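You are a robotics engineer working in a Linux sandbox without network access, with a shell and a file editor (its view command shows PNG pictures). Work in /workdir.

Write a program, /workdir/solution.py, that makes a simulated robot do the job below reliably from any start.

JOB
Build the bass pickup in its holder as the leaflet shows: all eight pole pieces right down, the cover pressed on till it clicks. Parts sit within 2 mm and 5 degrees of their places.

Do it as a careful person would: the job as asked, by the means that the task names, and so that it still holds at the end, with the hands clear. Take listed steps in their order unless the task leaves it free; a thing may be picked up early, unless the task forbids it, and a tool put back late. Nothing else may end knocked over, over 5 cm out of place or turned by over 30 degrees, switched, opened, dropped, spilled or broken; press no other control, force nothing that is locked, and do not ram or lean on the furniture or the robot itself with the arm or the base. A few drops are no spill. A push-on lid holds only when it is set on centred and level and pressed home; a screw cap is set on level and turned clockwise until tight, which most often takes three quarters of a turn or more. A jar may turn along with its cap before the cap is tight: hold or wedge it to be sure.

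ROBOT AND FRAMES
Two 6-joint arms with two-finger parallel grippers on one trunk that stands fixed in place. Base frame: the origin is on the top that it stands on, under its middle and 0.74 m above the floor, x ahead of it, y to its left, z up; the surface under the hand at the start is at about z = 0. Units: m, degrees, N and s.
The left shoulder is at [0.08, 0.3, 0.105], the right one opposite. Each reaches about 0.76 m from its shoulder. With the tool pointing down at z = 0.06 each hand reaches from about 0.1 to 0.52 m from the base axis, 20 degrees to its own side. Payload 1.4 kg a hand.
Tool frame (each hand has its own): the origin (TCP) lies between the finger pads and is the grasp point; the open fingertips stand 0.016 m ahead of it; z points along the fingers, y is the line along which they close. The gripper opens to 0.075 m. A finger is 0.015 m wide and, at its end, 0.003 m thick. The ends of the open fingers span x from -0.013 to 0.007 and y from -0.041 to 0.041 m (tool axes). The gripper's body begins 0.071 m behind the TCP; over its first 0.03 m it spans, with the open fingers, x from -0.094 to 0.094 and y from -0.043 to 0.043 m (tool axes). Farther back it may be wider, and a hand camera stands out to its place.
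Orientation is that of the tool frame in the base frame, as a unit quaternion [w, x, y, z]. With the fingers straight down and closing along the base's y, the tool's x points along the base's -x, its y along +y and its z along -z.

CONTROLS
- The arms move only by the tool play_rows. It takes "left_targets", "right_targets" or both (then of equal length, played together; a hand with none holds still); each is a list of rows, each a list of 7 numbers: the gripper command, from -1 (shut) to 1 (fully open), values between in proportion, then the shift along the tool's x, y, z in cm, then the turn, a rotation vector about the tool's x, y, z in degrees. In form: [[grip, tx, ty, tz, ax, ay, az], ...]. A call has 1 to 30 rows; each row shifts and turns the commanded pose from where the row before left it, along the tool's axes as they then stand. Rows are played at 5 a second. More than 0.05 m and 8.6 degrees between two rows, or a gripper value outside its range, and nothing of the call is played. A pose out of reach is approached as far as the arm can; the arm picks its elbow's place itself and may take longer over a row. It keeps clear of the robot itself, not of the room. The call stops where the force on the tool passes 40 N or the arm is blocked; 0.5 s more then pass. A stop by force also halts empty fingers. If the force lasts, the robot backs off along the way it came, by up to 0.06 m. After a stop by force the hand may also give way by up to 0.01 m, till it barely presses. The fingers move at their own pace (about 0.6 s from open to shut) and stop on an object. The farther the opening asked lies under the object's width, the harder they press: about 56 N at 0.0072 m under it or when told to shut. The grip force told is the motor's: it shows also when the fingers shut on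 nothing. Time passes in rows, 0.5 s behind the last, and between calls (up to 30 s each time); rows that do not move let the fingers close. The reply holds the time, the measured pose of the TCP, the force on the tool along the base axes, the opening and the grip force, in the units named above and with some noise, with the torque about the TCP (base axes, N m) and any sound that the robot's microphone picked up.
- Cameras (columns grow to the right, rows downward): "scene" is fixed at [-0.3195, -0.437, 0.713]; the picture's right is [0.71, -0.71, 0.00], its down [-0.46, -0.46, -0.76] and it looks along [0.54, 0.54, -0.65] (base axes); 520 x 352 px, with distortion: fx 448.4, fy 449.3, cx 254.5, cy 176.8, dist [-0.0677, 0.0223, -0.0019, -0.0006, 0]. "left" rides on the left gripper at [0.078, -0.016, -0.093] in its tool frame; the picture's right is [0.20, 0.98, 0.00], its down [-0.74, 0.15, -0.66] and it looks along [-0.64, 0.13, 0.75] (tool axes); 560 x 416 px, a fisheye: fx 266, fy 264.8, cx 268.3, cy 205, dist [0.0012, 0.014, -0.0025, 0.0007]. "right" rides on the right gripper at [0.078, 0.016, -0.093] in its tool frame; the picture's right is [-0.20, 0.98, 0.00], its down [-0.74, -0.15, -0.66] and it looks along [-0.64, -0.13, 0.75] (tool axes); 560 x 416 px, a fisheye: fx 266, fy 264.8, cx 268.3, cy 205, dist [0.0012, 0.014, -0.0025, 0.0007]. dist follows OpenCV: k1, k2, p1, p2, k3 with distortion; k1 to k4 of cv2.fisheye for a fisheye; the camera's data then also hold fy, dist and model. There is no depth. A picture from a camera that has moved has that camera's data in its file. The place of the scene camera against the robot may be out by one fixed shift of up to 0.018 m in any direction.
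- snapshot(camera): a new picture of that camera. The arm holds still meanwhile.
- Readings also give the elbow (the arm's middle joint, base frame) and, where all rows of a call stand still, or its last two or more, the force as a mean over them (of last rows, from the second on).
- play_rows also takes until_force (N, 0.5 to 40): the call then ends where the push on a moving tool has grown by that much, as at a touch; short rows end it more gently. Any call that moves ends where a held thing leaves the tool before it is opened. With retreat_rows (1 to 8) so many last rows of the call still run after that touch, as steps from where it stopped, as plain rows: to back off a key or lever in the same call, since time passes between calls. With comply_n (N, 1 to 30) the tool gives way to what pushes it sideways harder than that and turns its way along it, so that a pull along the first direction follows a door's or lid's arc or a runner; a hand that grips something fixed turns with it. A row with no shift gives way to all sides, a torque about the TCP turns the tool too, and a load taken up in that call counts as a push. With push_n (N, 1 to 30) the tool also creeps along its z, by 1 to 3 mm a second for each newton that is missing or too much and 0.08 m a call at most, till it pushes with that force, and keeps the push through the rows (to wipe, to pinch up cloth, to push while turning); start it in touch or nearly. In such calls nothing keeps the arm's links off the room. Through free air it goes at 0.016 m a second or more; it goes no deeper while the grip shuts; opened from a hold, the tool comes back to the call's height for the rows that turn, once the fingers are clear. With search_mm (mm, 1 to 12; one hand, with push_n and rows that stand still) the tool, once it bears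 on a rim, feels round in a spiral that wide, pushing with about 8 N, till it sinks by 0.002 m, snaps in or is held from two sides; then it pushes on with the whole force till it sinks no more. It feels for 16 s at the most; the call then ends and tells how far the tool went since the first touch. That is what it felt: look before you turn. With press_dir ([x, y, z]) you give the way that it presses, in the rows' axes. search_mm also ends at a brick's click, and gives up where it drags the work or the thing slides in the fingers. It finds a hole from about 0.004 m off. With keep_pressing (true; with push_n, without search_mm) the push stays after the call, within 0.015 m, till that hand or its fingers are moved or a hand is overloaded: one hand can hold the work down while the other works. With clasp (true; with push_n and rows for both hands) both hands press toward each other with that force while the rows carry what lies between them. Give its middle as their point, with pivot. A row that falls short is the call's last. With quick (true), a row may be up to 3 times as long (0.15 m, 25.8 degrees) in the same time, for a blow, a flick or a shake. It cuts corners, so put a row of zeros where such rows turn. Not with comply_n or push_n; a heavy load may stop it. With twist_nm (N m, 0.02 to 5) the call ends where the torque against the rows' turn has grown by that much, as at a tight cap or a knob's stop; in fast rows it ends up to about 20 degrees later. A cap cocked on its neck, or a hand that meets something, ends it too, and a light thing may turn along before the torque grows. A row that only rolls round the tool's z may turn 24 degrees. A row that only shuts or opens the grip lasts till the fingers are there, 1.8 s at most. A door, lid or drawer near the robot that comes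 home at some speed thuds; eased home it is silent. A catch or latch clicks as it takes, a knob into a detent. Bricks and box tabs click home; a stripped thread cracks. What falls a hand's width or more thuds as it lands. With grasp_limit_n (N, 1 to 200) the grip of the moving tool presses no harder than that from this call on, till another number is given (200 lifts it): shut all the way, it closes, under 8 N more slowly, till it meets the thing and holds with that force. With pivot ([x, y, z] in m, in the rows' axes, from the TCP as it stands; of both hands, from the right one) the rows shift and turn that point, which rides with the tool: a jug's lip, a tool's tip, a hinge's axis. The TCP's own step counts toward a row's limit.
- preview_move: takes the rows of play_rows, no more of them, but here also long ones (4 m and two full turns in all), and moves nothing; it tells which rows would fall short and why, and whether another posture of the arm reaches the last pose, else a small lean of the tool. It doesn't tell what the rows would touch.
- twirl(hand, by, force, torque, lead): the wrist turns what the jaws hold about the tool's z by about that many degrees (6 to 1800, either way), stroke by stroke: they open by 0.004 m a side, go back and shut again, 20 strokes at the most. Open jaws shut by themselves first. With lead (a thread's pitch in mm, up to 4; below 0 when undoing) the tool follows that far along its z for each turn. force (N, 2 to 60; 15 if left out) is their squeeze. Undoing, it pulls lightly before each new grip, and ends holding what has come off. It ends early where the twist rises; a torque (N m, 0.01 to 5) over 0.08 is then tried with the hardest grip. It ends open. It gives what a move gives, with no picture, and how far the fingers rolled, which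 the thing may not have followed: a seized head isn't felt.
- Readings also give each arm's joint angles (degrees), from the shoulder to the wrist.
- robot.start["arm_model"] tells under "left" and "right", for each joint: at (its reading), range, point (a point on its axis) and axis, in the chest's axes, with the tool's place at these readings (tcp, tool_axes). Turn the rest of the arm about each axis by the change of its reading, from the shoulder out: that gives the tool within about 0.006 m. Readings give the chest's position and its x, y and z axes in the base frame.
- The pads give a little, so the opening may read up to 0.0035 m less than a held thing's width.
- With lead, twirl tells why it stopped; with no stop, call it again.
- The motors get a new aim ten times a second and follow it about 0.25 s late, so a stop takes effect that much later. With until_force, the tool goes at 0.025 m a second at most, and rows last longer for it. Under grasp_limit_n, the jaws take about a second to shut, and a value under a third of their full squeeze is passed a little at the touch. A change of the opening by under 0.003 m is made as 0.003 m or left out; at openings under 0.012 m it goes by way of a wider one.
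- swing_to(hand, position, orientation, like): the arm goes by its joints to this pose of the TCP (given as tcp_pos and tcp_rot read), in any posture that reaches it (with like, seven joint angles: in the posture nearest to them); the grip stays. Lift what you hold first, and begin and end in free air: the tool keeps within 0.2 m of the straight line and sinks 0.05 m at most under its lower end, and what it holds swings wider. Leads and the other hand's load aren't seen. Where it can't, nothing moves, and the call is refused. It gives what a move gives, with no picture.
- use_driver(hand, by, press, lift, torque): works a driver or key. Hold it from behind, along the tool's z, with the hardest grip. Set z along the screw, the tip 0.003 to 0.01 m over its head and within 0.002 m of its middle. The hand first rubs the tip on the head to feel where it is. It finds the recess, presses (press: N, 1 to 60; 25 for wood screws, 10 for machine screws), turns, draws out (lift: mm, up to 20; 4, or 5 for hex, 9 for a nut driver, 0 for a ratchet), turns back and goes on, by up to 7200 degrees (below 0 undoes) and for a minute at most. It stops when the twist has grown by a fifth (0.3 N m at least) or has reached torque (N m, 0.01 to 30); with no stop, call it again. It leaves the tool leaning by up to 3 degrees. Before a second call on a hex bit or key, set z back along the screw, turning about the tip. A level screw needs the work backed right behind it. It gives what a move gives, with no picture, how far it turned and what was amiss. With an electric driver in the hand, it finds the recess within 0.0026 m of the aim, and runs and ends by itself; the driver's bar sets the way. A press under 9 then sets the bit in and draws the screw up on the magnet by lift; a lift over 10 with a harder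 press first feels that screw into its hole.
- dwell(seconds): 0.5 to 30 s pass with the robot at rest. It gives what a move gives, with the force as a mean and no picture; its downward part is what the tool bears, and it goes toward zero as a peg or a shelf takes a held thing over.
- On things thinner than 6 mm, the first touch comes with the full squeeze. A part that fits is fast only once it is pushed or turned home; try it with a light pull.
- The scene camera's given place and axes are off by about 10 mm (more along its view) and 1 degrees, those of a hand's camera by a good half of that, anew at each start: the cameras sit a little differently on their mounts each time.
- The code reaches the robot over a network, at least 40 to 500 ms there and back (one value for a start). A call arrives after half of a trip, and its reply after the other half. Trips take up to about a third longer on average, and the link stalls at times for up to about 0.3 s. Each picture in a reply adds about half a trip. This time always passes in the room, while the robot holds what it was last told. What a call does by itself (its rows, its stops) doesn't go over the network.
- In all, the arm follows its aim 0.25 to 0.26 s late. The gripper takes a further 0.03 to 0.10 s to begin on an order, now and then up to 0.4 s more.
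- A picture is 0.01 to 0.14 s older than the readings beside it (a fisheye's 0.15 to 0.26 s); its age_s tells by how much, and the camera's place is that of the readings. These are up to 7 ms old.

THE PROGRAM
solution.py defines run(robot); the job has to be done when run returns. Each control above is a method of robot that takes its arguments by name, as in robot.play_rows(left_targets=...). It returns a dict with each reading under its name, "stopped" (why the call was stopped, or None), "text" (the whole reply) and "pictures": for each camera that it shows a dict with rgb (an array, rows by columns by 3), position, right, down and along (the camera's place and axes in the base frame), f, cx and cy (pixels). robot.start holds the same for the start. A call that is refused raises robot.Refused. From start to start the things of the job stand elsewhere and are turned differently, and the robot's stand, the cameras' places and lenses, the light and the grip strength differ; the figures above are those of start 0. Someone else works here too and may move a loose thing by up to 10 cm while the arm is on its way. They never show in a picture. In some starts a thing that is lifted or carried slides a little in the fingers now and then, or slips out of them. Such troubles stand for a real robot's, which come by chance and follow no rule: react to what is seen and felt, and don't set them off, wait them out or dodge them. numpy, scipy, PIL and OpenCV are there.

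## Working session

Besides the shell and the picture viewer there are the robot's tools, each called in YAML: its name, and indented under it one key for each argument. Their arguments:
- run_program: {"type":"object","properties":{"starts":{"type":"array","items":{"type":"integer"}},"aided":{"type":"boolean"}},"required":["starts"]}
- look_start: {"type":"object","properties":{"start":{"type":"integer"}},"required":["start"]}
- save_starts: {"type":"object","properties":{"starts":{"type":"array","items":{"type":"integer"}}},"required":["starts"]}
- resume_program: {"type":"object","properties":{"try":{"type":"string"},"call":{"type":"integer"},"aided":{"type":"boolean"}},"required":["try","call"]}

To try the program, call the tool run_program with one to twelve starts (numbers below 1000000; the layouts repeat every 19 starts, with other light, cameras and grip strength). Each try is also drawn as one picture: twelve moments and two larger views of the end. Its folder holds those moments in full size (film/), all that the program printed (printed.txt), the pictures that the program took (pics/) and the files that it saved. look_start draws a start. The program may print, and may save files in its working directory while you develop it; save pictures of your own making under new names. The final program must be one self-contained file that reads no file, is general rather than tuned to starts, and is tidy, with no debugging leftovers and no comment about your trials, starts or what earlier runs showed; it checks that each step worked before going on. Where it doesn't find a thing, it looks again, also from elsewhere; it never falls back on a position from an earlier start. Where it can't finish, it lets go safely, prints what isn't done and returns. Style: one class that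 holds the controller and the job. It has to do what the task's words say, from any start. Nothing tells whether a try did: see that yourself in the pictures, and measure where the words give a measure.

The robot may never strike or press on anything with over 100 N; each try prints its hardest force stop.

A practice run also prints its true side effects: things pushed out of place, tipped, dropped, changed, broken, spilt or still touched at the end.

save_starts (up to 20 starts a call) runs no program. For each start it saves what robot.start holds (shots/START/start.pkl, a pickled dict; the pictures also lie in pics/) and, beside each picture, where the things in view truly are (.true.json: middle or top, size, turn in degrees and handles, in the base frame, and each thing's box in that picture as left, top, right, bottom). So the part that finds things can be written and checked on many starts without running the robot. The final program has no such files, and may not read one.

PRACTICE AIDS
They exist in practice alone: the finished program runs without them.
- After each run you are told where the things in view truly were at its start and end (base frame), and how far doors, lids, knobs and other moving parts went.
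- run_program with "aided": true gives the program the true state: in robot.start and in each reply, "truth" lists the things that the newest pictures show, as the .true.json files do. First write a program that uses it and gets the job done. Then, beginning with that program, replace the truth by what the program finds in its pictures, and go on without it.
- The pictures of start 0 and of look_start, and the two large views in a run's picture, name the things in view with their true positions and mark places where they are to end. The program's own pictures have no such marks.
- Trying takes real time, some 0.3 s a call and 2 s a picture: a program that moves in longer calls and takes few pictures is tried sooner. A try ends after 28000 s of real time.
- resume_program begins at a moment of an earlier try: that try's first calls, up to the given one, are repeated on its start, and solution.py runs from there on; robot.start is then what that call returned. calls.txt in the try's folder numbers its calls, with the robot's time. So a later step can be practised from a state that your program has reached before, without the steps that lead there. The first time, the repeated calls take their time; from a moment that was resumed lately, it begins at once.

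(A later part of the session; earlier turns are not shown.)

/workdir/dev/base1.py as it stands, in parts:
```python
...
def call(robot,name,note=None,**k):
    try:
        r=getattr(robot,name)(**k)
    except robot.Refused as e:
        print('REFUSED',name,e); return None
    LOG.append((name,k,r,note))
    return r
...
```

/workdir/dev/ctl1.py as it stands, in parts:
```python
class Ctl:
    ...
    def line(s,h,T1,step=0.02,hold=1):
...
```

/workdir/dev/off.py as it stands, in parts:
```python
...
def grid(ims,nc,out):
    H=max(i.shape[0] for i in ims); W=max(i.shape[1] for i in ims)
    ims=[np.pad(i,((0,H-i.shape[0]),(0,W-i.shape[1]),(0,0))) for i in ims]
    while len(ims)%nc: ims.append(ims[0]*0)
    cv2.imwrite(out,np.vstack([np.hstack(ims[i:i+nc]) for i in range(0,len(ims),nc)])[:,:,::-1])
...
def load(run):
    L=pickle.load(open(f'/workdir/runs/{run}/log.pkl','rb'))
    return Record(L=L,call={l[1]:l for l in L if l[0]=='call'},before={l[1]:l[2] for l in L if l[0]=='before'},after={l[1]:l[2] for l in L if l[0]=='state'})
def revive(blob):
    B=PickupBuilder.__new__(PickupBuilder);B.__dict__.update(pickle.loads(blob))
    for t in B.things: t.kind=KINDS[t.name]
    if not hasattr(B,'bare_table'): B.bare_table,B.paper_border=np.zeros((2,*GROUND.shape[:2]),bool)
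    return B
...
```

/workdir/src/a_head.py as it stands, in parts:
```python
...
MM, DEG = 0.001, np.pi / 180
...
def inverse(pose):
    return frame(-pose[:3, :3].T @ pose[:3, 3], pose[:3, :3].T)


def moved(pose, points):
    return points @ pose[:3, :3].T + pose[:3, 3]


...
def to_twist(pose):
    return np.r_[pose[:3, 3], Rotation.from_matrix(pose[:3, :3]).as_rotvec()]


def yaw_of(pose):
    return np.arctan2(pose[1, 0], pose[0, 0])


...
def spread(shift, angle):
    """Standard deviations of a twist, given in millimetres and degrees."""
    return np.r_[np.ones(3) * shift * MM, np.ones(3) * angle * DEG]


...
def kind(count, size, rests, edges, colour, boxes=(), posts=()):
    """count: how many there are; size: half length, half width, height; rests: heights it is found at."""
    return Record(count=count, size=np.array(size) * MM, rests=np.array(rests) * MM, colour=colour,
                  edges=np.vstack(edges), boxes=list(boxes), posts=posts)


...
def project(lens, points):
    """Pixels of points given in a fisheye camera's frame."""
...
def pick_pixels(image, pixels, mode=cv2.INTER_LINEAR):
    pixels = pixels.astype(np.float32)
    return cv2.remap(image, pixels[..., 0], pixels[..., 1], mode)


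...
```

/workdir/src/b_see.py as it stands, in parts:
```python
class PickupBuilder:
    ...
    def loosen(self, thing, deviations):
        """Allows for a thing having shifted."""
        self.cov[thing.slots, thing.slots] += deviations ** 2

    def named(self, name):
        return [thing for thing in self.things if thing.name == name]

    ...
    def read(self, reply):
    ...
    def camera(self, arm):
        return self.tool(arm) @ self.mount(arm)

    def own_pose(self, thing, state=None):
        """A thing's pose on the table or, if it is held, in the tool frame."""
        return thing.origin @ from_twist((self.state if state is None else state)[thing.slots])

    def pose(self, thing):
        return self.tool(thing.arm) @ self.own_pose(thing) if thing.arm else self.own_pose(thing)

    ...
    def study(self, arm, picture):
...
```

View /workdir/tmp/a.png

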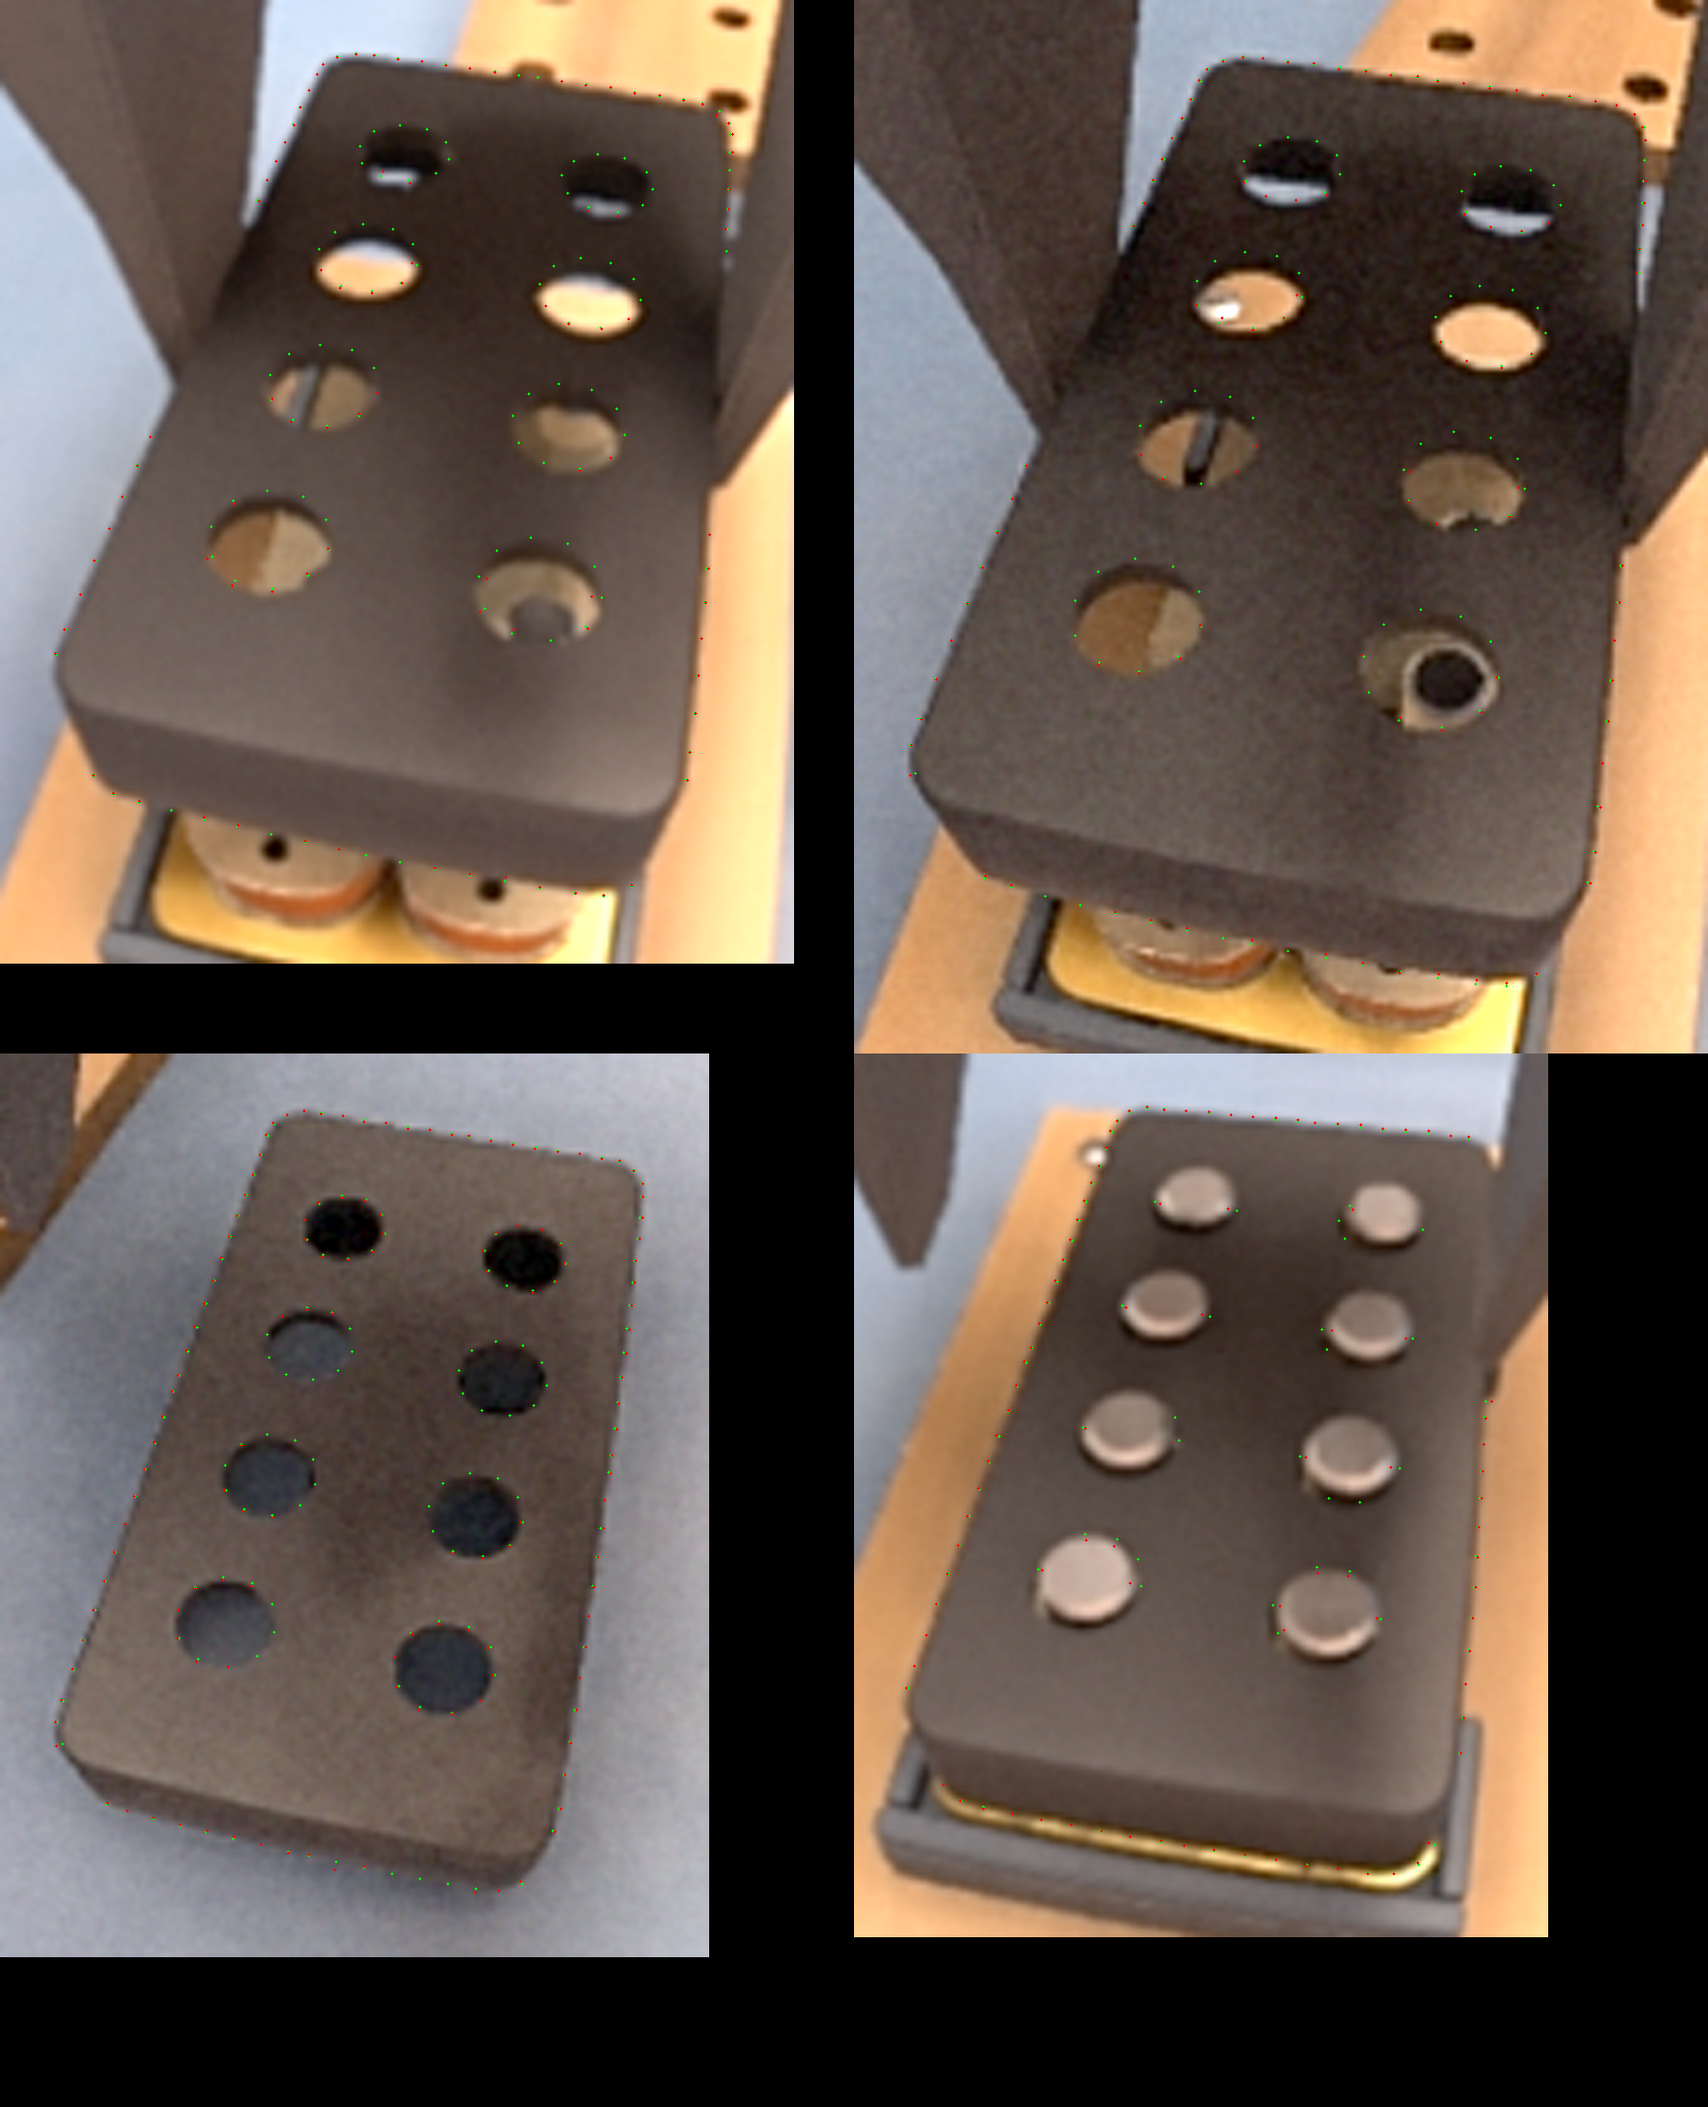

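```bash
cd /workdir && cat > tmp/te1.py <<'E'
exec(open('dev/off.py').read())
def rel(run,ns):
    R=load(run);print('##',run)
    for n in ns:
        B=revive(R.after[n]);tr=R.call[n][4]['truth'];te={}
        for t in B.things:
            if not (t.seat or t.arm): continue
            P=B.pose(t);c=[u for u in tr if t.name[:4] in u['name'] and 'rest' not in u['name'] and 'block' not in u['name']]
            if not c: continue
            c=min(c,key=lambda u:np.linalg.norm(u['centre'][:2]-P[:2,3]));d=(c['centre'][:2]-moved(P,t.kind.size*(0,0,.5))[:2])*1000
            if np.linalg.norm(d)<6: te.setdefault(t.name,[]).append(np.r_[d,(c['turn']-yaw_of(P)/DEG+90)%180-90] if 'turn' in c else d)
        H=B.named('holder')[0];pl=B.named('plate')[0]
        print(n,{k:(len(v),np.mean(v,0).round(2)) for k,v in te.items()},'plate in holder',to_twist(inverse(B.pose(H))@B.pose(pl))/spread(1,1))
    for t in B.named('coil')+B.named('pole'): print('   ',t.name,to_twist(inverse(B.pose(pl))@B.pose(t))[:3]*1000)
    print([u for u in tr if 'cover' in u['name']])
rel('020_start5',[274,294,296,301,303,308,310,314,316,320,322,327,344,347,352,354]);rel('020_start3',[232,246,249]);rel('020_start4',[319,334,336])
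E
python3 tmp/te1.py
```

```text
## 020_start5
274 {'pole': (8, array([1.89, 0.58])), 'coil': (2, array([1.64, 0.53])), 'plate': (1, array([2.5 , 0.36]))} plate in holder [  0.26   0.38  22.21  -0.03   0.86 179.94]
294 {'pole': (7, array([1.9 , 0.67])), 'coil': (2, array([1.63, 0.56])), 'plate': (1, array([2.5 , 0.39])), 'cover': (1, array([1.68, 1.02]))} plate in holder [  0.26   0.38  22.22  -0.02   0.87 179.94]
296 {'pole': (7, array([1.86, 0.66])), 'coil': (2, array([1.61, 0.56])), 'plate': (1, array([2.47, 0.39])), 'cover': (1, array([1.99, 1.02]))} plate in holder [  0.26   0.39  22.22  -0.03   0.87 179.94]
301 {'pole': (7, array([1.84, 0.11])), 'coil': (2, array([1.59, 0.57])), 'plate': (1, array([2.46, 0.4 ])), 'cover': (1, array([2.05, 1.23]))} plate in holder [  0.26   0.39  22.22  -0.03   0.87 179.93]
303 {'pole': (7, array([1.81, 0.1 ])), 'coil': (2, array([1.55, 0.56])), 'plate': (1, array([2.42, 0.39])), 'cover': (1, array([1.94, 0.76]))} plate in holder [  0.26   0.39  22.22  -0.03   0.88 179.93]
308 {'pole': (7, array([1.78, 0.11])), 'coil': (2, array([1.53, 0.57])), 'plate': (1, array([2.4, 0.4])), 'cover': (1, array([2.06, 1.1 ]))} plate in holder [  0.26   0.39  22.22  -0.04   0.87 179.93]
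310 {'pole': (7, array([1.77, 0.1 ])), 'coil': (2, array([1.51, 0.57])), 'plate': (1, array([2.38, 0.4 ])), 'cover': (1, array([1.85, 0.61]))} plate in holder [  0.26   0.39  22.22  -0.04   0.87 179.93]
314 {'pole': (7, array([1.77, 0.11])), 'coil': (2, array([ 1.5 , -0.43])), 'plate': (1, array([2.37, 0.4 ])), 'cover': (1, array([1.94, 0.92]))} plate in holder [  0.26   0.39  22.22  -0.04   0.88 179.93]
316 {'pole': (7, array([1.74, 0.11])), 'coil': (2, array([ 1.49, -0.43])), 'plate': (1, array([2.36, 0.4 ])), 'cover': (1, array([1.65, 1.39]))} plate in holder [  0.26   0.39  22.22  -0.04   0.88 179.93]
320 {'pole': (7, array([1.75, 0.12])), 'coil': (2, array([ 1.47, -0.42])), 'plate': (1, array([2.34, 0.41])), 'cover': (1, array([2.15, 1.23]))} plate in holder [  0.26   0.39  22.22  -0.04   0.88 179.92]
322 {'pole': (7, array([1.71, 0.12])), 'coil': (2, array([ 1.46, -0.43])), 'plate': (1, array([2.32, 0.4 ])), 'cover': (1, array([2.  , 0.61]))} plate in holder [  0.25   0.39  22.22  -0.04   0.88 179.92]
327 {'pole': (7, array([1.71, 0.11])), 'coil': (2, array([ 1.44, -0.43])), 'plate': (1, array([2.31, 0.4 ])), 'cover': (1, array([1.65, 0.57]))} plate in holder [  0.25   0.39  22.22  -0.05   0.88 179.92]
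344 {'pole': (7, array([1.74, 0.1 ])), 'coil': (2, array([ 1.99, -0.45])), 'plate': (1, array([2.36, 0.38])), 'cover': (1, array([1.52, 0.87]))} plate in holder [  0.24   0.39  22.23  -0.05   0.88 179.92]
347 {'pole': (7, array([1.76, 0.1 ])), 'coil': (2, array([ 1.99, -0.45])), 'plate': (1, array([2.36, 0.38])), 'cover': (1, array([1.6 , 0.52]))} plate in holder [  0.24   0.39  22.23  -0.06   0.89 179.92]
352 {'pole': (8, array([1.75, 0.11])), 'coil': (2, array([ 1.99, -0.44])), 'plate': (1, array([2.36, 0.39])), 'cover': (1, array([1.73, 0.95]))} plate in holder [  0.24   0.39  22.23  -0.06   0.89 179.92]
354 {'pole': (7, array([1.9, 0.1])), 'coil': (2, array([ 1.99, -0.44])), 'plate': (1, array([2.36, 0.39])), 'cover': (1, array([1.8 , 0.44]))} plate in holder [  0.24   0.39  22.23  -0.06   0.89 179.92]
    coil [  0.29 -12.09   2.86]
    coil [ 0.07 11.89  2.72]
    pole [-27.98  10.86   3.45]
    pole [  9.66 -12.25   3.08]
    pole [-9.38 11.81  2.05]
    pole [28.53 11.67  2.33]
    pole [ 9.59 11.62  2.73]
    pole [ -9.24 -12.11   3.02]
    pole [ 28.73 -12.03   3.04]
    pole [-28.32 -12.23   3.02]
[{'name': 'pickup cover', 'centre': [0.313, 0.126, 0.052], 'size': [0.097, 0.053, 0.018], 'yaw': -90.0, 'tilt': 4, 'foot_top_z': [0.039, 0.064]}]
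## 020_start3
232 {'pole': (8, array([0.7 , 0.05])), 'coil': (2, array([ 0.43, -0.39])), 'plate': (1, array([0.16, 0.42]))} plate in holder [ -0.41   0.36  22.17  -0.18   0.68 179.95]
246 {'cover': (1, array([1.02, 0.7 ])), 'pole': (8, array([0.63, 0.05])), 'coil': (2, array([ 0.36, -0.38])), 'plate': (1, array([0.09, 0.43]))} plate in holder [ -0.41   0.37  22.17  -0.18   0.67 179.95]
249 {'cover': (1, array([0.33, 0.79])), 'pole': (8, array([0.63, 0.06])), 'coil': (2, array([ 0.37, -0.37])), 'plate': (1, array([0.09, 0.43]))} plate in holder [ -0.42   0.37  22.17  -0.19   0.67 179.95]
    coil [ 0.27 11.69  2.86]
    coil [  0.16 -12.26   2.91]
    pole [-9.35 11.58  2.42]
    pole [28.48 11.44  2.36]
    pole [ 28.44 -12.4    3.19]
    pole [ -9.23 -12.28   2.88]
    pole [-28.43  11.46   2.37]
    pole [  9.91 -13.06   4.21]
    pole [-28.49 -12.29   2.79]
    pole [ 9.57 11.22  2.58]
[{'name': 'pickup cover', 'centre': [0.311, 0.225, 0.053], 'size': [0.097, 0.053, 0.018], 'yaw': -90.0, 'tilt': 2, 'foot_top_z': [0.043, 0.064]}]
## 020_start4
319 {'pole': (8, array([0.93, 0.16])), 'coil': (2, array([0.86, 0.03])), 'plate': (1, array([1.41, 0.47]))} plate in holder [ -0.13   0.13  22.05   0.07   0.44 179.7 ]
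334 {'cover': (1, array([0.68, 0.75])), 'pole': (8, array([0.81, 0.17])), 'coil': (2, array([0.75, 0.04])), 'plate': (1, array([1.29, 0.49]))} plate in holder [ -0.14   0.13  22.05   0.06   0.43 179.69]
336 {'cover': (1, array([1.48, 1.04])), 'pole': (8, array([0.82, 0.17])), 'coil': (2, array([0.75, 0.05])), 'plate': (1, array([1.3 , 0.49]))} plate in holder [ -0.14   0.13  22.06   0.06   0.44 179.69]
    coil [  0.05 -12.53   3.12]
    coil [ 0.09 11.62  3.02]
    pole [28.76 11.52  2.21]
    pole [-9.39 11.67  2.69]
    pole [-28.53  11.28   2.57]
    pole [ 9.51 11.53  2.58]
    pole [ 28.29 -12.34   2.96]
    pole [-28.32 -12.53   2.91]
    pole [  9.53 -12.45   3.07]
    pole [ -9.67 -12.51   2.95]
[{'name': 'pickup cover', 'centre': [0.313, 0.124, 0.055], 'size': [0.097, 0.053, 0.018], 'yaw': -90.0, 'tilt': 1, 'foot_top_z': [0.044, 0.065]}]
```

```bash
cd /workdir && cat > dev/bias.py <<'E'
exec(open('/workdir/dev/off.py').read())
import os
def held_looks(runs,name):
    out=[]
    for run in runs:
        f=f'/workdir/tmp/held_{run}.pkl'
        if not os.path.exists(f):
            R=load(run);L=[]
            for n in sorted(R.before):
                if n not in R.call: continue
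                B=revive(R.before[n]);k,r=R.call[n][3:];arm=B.arms[k['camera']=='right']
                if arm.held: L.append((run,n,arm.held.name,R.before[n],k,r))
            pickle.dump(L,open(f,'wb'))
        out+=[l for l in pickle.load(open(f,'rb')) if l[2]==name]
    return out
def truth_of(B,t,tr):
    P=B.pose(t);c=[u for u in tr if t.name[:4] in u['name'] and 'rest' not in u['name'] and 'block' not in u['name']]
    if not c: return None
    c=min(c,key=lambda u:np.linalg.norm(u['centre'][:2]-P[:2,3]));h=0.005 if t.name=='plate' else t.kind.size[2]/2
    d=(c['centre']-moved(P,np.array([0,0,h])))*1000
    return d if np.linalg.norm(d)<7 else None
def evaluate(looks,loose=1.5,verbose=True):
    res={}
    for run,n,name,blob,k,r in looks:
        B=revive(blob);arm=B.arms[k['camera']=='right'];t=arm.held;o0=B.own_pose(t)
        if loose: B.loosen(t,spread((loose,0.3,loose),(0.3,loose,0.3)))
        B.detect=lambda *a:[];B.note_leaflet=lambda s:0
        s=B.study(arm,r['pictures'][arm.name]);d=truth_of(B,t,r['truth'])
        ref=[truth_of(B,u,r['truth']) for u in B.things if u.seat];ref=[x for x in ref if x is not None]
        if d is None or not ref: continue
        f=s.fits.get(id(t));e=(d-np.mean(ref,0))@B.pose(t)[:3,:3]
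        res.setdefault(run,[]).append(np.r_[e,f.match if f else 0,f.swell if f else 0])
        if verbose: print(run,n,'T-E own',e,'change',to_twist(inverse(o0)@B.own_pose(t))/spread(1,1),f and '%.2f sw %.2f'%(f.match,f.swell))
    for run,v in res.items(): print(run,len(v),np.mean(v,0),np.std(v,0))
    return res
RUNS=['018_start2','020_start3','020_start4','020_start5']
if __name__=='__main__' and len(sys.argv)>1: evaluate(held_looks(RUNS,sys.argv[1]),float(sys.argv[2]),len(sys.argv)>3)
E
python3 dev/bias.py cover 1.5 v;python3 dev/bias.py coil 1.5; python3 dev/bias.py pole 1.5
```

```text
018_start2 250 T-E own [-0.27  0.04 -0.56] change [ 0.91 -0.04 -0.01 -0.29  0.28  0.18] 0.53 sw 0.06
018_start2 253 T-E own [-0.36 -0.6  -0.56] change [ 0.04 -0.05  0.04 -0.05  0.19  0.03] 0.37 sw 0.02
020_start3 246 T-E own [-0.61  0.5  -0.09] change [-0.51 -0.01  0.2   0.14  0.39 -0.02] 0.54 sw 0.09
020_start3 249 T-E own [-0.5  -0.2  -0.27] change [-0.36 -0.02  0.02 -0.08 -0.06 -0.02] 0.35 sw -0.05
020_start4 334 T-E own [-0.54 -0.16  0.46] change [-0.33  0.04  0.04  0.29  0.25  0.01] 0.49 sw 0.01
020_start4 336 T-E own [-0.93  0.61  0.28] change [ 0.03  0.04 -0.05  0.14  0.22  0.03] 0.34 sw -0.07
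020_start5 294 T-E own [-0.68 -0.25  0.04] change [ 1.79 -0.13  0.04 -0.24 -0.01 -0.02] 0.62 sw 0.02
020_start5 296 T-E own [-0.45  0.11  0.2 ] change [ 0.08 -0.01 -0.11 -0.17 -0.01  0.05] 0.47 sw -0.00
020_start5 301 T-E own [-1.19  0.18  0.8 ] change [ 0.24 -0.   -0.12 -0.08 -0.08  0.  ] 0.47 sw -0.06
020_start5 303 T-E own [-0.54  0.12  0.45] change [ 0.04 -0.02 -0.07 -0.12 -0.19 -0.04] 0.53 sw -0.06
020_start5 308 T-E own [-1.16  0.25  1.2 ] change [ 0.38  0.01 -0.1  -0.03 -0.2   0.01] 0.44 sw -0.09
020_start5 310 T-E own [-0.35  0.07 -0.08] change [ 0.02 -0.    0.   -0.01 -0.43 -0.04] 0.56 sw -0.04
020_start5 314 T-E own [-1.21  0.13  0.41] change [ 0.41  0.03 -0.08 -0.02 -0.29  0.03] 0.52 sw -0.07
020_start5 316 T-E own [-1.54 -0.15 -0.09] change [ 0.26  0.05 -0.05  0.04 -0.32  0.01] 0.54 sw -0.02
020_start5 320 T-E own [-1.44  0.38  0.43] change [ 0.34  0.02 -0.03  0.03 -0.4   0.02] 0.47 sw -0.06
020_start5 322 T-E own [-0.5  0.3  0.3] change [ 0.03 -0.01  0.08 -0.03 -0.56 -0.03] 0.51 sw -0.02
020_start5 327 T-E own [-0.7  -0.09  0.24] change [ 0.26  0.02  0.01  0.01 -0.5   0.01] 0.46 sw -0.04
020_start5 344 T-E own [-0.97 -0.33  0.57] change [ 1.63 -0.06  0.22  0.03 -0.09  0.85] 0.62 sw 0.05
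020_start5 347 T-E own [-0.47 -0.27  0.02] change [-0.03 -0.01 -0.07 -0.06 -0.03  0.14] 0.46 sw -0.03
020_start5 352 T-E own [-1.28 -0.1   0.26] change [ 0.73 -0.03 -0.06 -0.12 -2.22 -0.11] 0.40 sw -0.06
020_start5 354 T-E own [-0.45 -0.12  0.09] change [ 0.45 -0.09  0.08 -0.27 -2.68 -0.18] 0.47 sw -0.05
018_start2 2 [-0.32 -0.28 -0.56  0.45  0.04] [0.04 0.32 0.   0.08 0.02]
020_start3 2 [-0.55  0.15 -0.18  0.44  0.02] [0.06 0.35 0.09 0.1  0.07]
020_start4 2 [-0.73  0.23  0.37  0.41 -0.03] [0.2  0.39 0.09 0.08 0.04]
020_start5 15 [-0.86  0.02  0.32  0.5  -0.03] [0.4  0.21 0.33 0.06 0.04]
018_start2 4 [ 0.13 -0.16 -0.02  0.83 -0.05] [0.47 0.35 0.41 0.04 0.  ]
020_start3 4 [ 0.9  -0.14 -0.15  0.87 -0.03] [0.32 0.07 0.15 0.03 0.01]
020_start4 4 [ 0.58  0.01  0.11  0.87 -0.01] [0.62 0.2  0.42 0.04 0.01]
020_start5 4 [ 0.23  0.34 -0.08  0.85 -0.05] [0.52 0.22 0.33 0.01 0.01]
018_start2 16 [ 0.46  0.04  0.36  0.74 -0.01] [1.3  0.3  1.09 0.12 0.13]
020_start3 16 [ 0.08 -0.11  0.06  0.96 -0.01] [0.68 0.37 0.4  0.06 0.06]
020_start4 27 [-0.14 -0.07  0.05  0.7   0.04] [0.87 0.46 0.97 0.14 0.14]
020_start5 16 [-0.11  0.14 -0.12  0.89 -0.05] [0.25 0.37 0.33 0.08 0.05]
```

```bash
cd /workdir && cat > tmp/c3.py <<'E'
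exec(open('dev/off.py').read())
ims=[]
for run,n in (('020_start5',344),('020_start5',347),('020_start3',246),('020_start4',334),('018_start2',250),('020_start5',354)):
    R=load(run);B=revive(R.before[n]);k,r=R.call[n][3:];arm=B.arms[k['camera']=='right'];t=arm.held;B.loosen(t,spread((1.5,.3,1.5),(.3,1.5,.3)));s=B.study(arm,r['pictures'][arm.name])
    T=inverse(B.camera(s.arm))@B.pose(t);row=[]
    for z in (0,18):
        X,Y=np.meshgrid(np.arange(60,-60,-.125),np.arange(30,-30,-.125),indexing='ij');P=np.dstack([X,Y,X*0+z])*MM
        im=(255*(pick_pixels(s.rgb,project(s.lens,moved(T,P)),cv2.INTER_CUBIC)/170).clip(0,1)**0.8).astype(np.uint8)
        for x in (48.6,46,44.85,-48.6) if z==0 else (48.2,-48.2): cv2.line(im,(200,int((60-x)*8)),(280,int((60-x)*8)),(0,255,0),1)
        if z==0:
            for x in (46,44.85): cv2.line(im,(40,int((60-x)*8)),(70,int((60-x)*8)),(0,255,0),1);cv2.line(im,(410,int((60-x)*8)),(440,int((60-x)*8)),(0,255,0),1)
            ims.append(im[:330])
grid(ims,3,'tmp/a.png')
E
python3 tmp/c3.py
```

```text
(no output)
```

View /workdir/tmp/a.png

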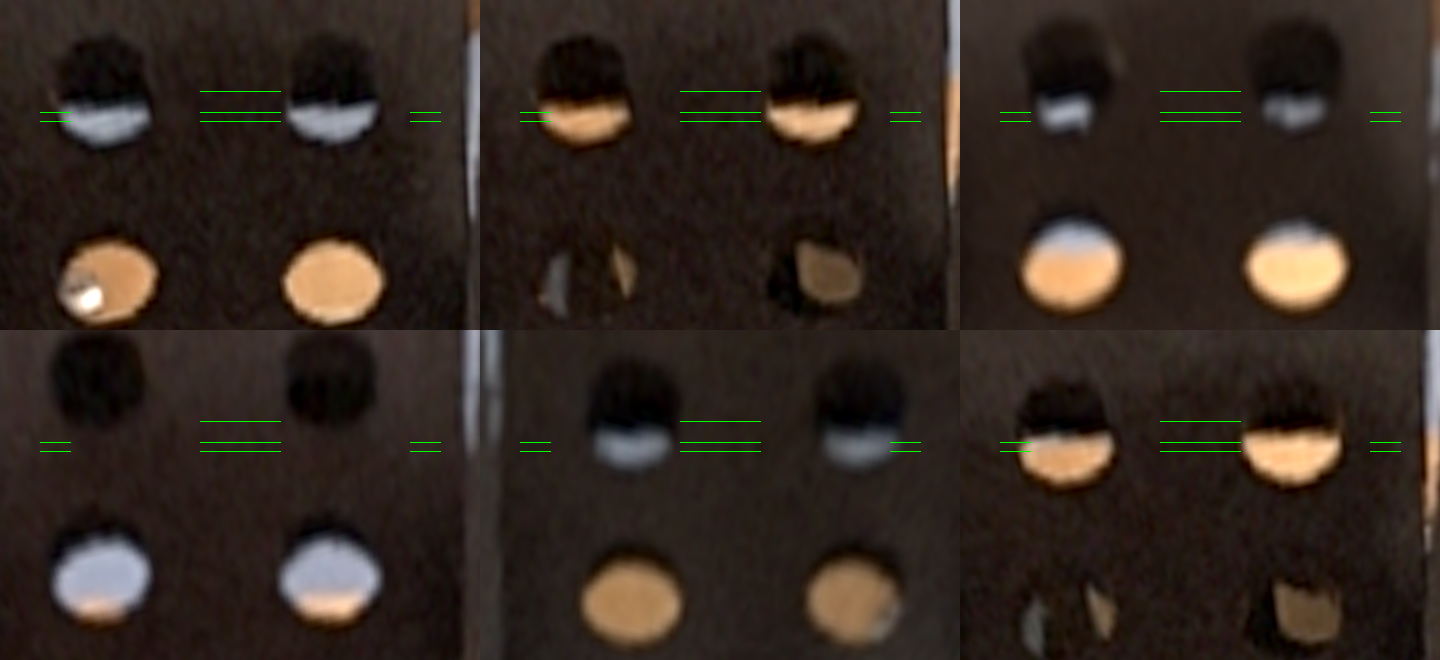

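```bash
cd /workdir && cat > tmp/te2.py <<'E'
exec(open('dev/off.py').read())
for run,ns in (('020_start5',[294,296,299,300,301,303,306,308,310,314,316,320,322,327,344,347,350,352,354,358,359,360,361,362,363,364,365,366,367,369]),('020_start3',[249,252,253,254,255,256,257,258,260]),('020_start4',[336,341,342,343,344,345,349])):
    R=load(run);print(run)
    for n in ns:
        tr=R.call[n][4].get('truth') or []
        print(n,R.call[n][2],[(u['centre'],u['yaw'],u['tilt'],u['foot_top_z']) for u in tr if 'cover' in u['name']],[(u['centre'],u['yaw'],u['tilt'],u['foot_top_z']) for u in tr if 'coil' in u['name'] or 'basep' in u['name']] if n in (301,249,336,369,352) else '')
E
python3 tmp/te2.py
```

```text
020_start5
294 snapshot [([0.312, 0.124, 0.075], -90.0, 1, [0.066, 0.085])] 
296 snapshot [([0.312, 0.127, 0.054], -90.0, 1, [0.044, 0.064])] 
299 play_rows [([0.312, 0.127, 0.048], -91.0, 0, [0.039, 0.057])] 
300 play_rows [([0.312, 0.127, 0.048], -91.0, 0, [0.039, 0.057])] 
301 snapshot [([0.312, 0.127, 0.048], -91.0, 0, [0.039, 0.057])] [([0.312, 0.125, 0.027], 90.0, 0, [0.022, 0.032]), ([0.323, 0.125, 0.032], 90.0, 0, [0.025, 0.039]), ([0.299, 0.125, 0.032], -90.0, 0, [0.025, 0.039])]
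303 snapshot [([0.313, 0.126, 0.055], -91.0, 2, [0.044, 0.065])] 
306 play_rows [([0.312, 0.127, 0.048], -90.0, 0, [0.038, 0.057])] 
308 snapshot [([0.312, 0.127, 0.048], -90.0, 1, [0.038, 0.057])] 
310 snapshot [([0.313, 0.126, 0.055], -90.0, 2, [0.044, 0.066])] 
314 snapshot [([0.312, 0.127, 0.047], -90.0, 1, [0.038, 0.057])] 
316 snapshot [([0.312, 0.127, 0.05], -90.0, 1, [0.04, 0.061])] 
320 snapshot [([0.312, 0.127, 0.047], -90.0, 1, [0.037, 0.057])] 
322 snapshot [([0.313, 0.126, 0.053], -90.0, 2, [0.042, 0.064])] 
327 snapshot [([0.312, 0.127, 0.047], -90.0, 1, [0.037, 0.057])] 
344 snapshot [([0.312, 0.125, 0.075], -89.0, 1, [0.065, 0.084])] 
347 snapshot [([0.313, 0.127, 0.053], -89.0, 2, [0.043, 0.063])] 
350 play_rows [([0.312, 0.127, 0.048], -90.0, 1, [0.039, 0.058])] 
352 snapshot [([0.312, 0.127, 0.046], -90.0, 2, [0.035, 0.057])] [([0.312, 0.125, 0.027], 90.0, 0, [0.022, 0.032]), ([0.323, 0.124, 0.032], 90.0, 0, [0.025, 0.039]), ([0.3, 0.124, 0.032], -90.0, 0, [0.025, 0.039])]
354 snapshot [([0.313, 0.126, 0.052], -90.0, 4, [0.039, 0.064])] 
358 play_rows [([0.312, 0.127, 0.046], -90.0, 3, [0.035, 0.058])] 
359 play_rows [([0.312, 0.126, 0.041], -90.0, 3, [0.03, 0.052])] 
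360 play_rows [([0.312, 0.126, 0.041], -90.0, 3, [0.029, 0.052])] 
361 play_rows [([0.313, 0.126, 0.041], -90.0, 3, [0.029, 0.052])] 
362 play_rows [([0.313, 0.126, 0.04], -90.0, 2, [0.029, 0.051])] 
363 play_rows [([0.313, 0.126, 0.04], -90.0, 1, [0.03, 0.05])] 
364 play_rows [([0.313, 0.126, 0.04], -90.0, 1, [0.03, 0.049])] 
365 play_rows [([0.313, 0.126, 0.039], -90.0, 1, [0.03, 0.049])] 
366 play_rows [([0.313, 0.126, 0.04], -90.0, 1, [0.03, 0.049])] 
367 play_rows [([0.312, 0.125, 0.035], -91.0, 0, [0.026, 0.044])] 
369 snapshot [([0.312, 0.125, 0.035], -91.0, 0, [0.026, 0.044])] [([0.312, 0.125, 0.027], 90.0, 0, [0.022, 0.032]), ([0.324, 0.125, 0.032], 90.0, 0, [0.025, 0.039]), ([0.3, 0.125, 0.032], -90.0, 0, [0.025, 0.039])]
020_start3
249 snapshot [([0.311, 0.225, 0.053], -90.0, 2, [0.043, 0.064])] [([0.311, 0.225, 0.027], 90.0, 0, [0.022, 0.032]), ([0.323, 0.224, 0.032], -90.0, 0, [0.025, 0.039]), ([0.299, 0.224, 0.032], -90.0, 0, [0.025, 0.039])]
252 play_rows [([0.31, 0.225, 0.045], -90.0, 0, [0.036, 0.055])] 
253 play_rows [([0.311, 0.224, 0.036], -90.0, 0, [0.027, 0.046])] 
254 play_rows [([0.311, 0.224, 0.035], -90.0, 1, [0.026, 0.044])] 
255 play_rows [([0.312, 0.224, 0.035], -90.0, 0, [0.026, 0.044])] 
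256 play_rows [([0.312, 0.224, 0.034], -90.0, 0, [0.025, 0.043])] 
257 play_rows [([0.312, 0.224, 0.034], -90.0, 0, [0.025, 0.043])] 
258 play_rows [([0.312, 0.225, 0.034], -90.0, 0, [0.025, 0.043])] 
260 snapshot [([0.312, 0.225, 0.034], -90.0, 0, [0.025, 0.043])] 
020_start4
336 snapshot [([0.313, 0.124, 0.055], -90.0, 1, [0.044, 0.065])] [([0.312, 0.125, 0.027], -90.0, 0, [0.022, 0.032]), ([0.299, 0.125, 0.032], 90.0, 0, [0.025, 0.039]), ([0.323, 0.124, 0.032], -90.0, 0, [0.025, 0.039])]
341 play_rows [([0.311, 0.125, 0.044], -91.0, 1, [0.035, 0.054])] 
342 play_rows [([0.311, 0.125, 0.036], -91.0, 1, [0.026, 0.046])] 
343 play_rows [([0.311, 0.125, 0.035], -91.0, 1, [0.025, 0.045])] 
344 play_rows [([0.312, 0.125, 0.035], -91.0, 1, [0.025, 0.045])] 
345 play_rows [([0.312, 0.125, 0.034], -91.0, 1, [0.025, 0.044])] 
349 snapshot [([0.312, 0.125, 0.034], -91.0, 0, [0.025, 0.043])] 
```

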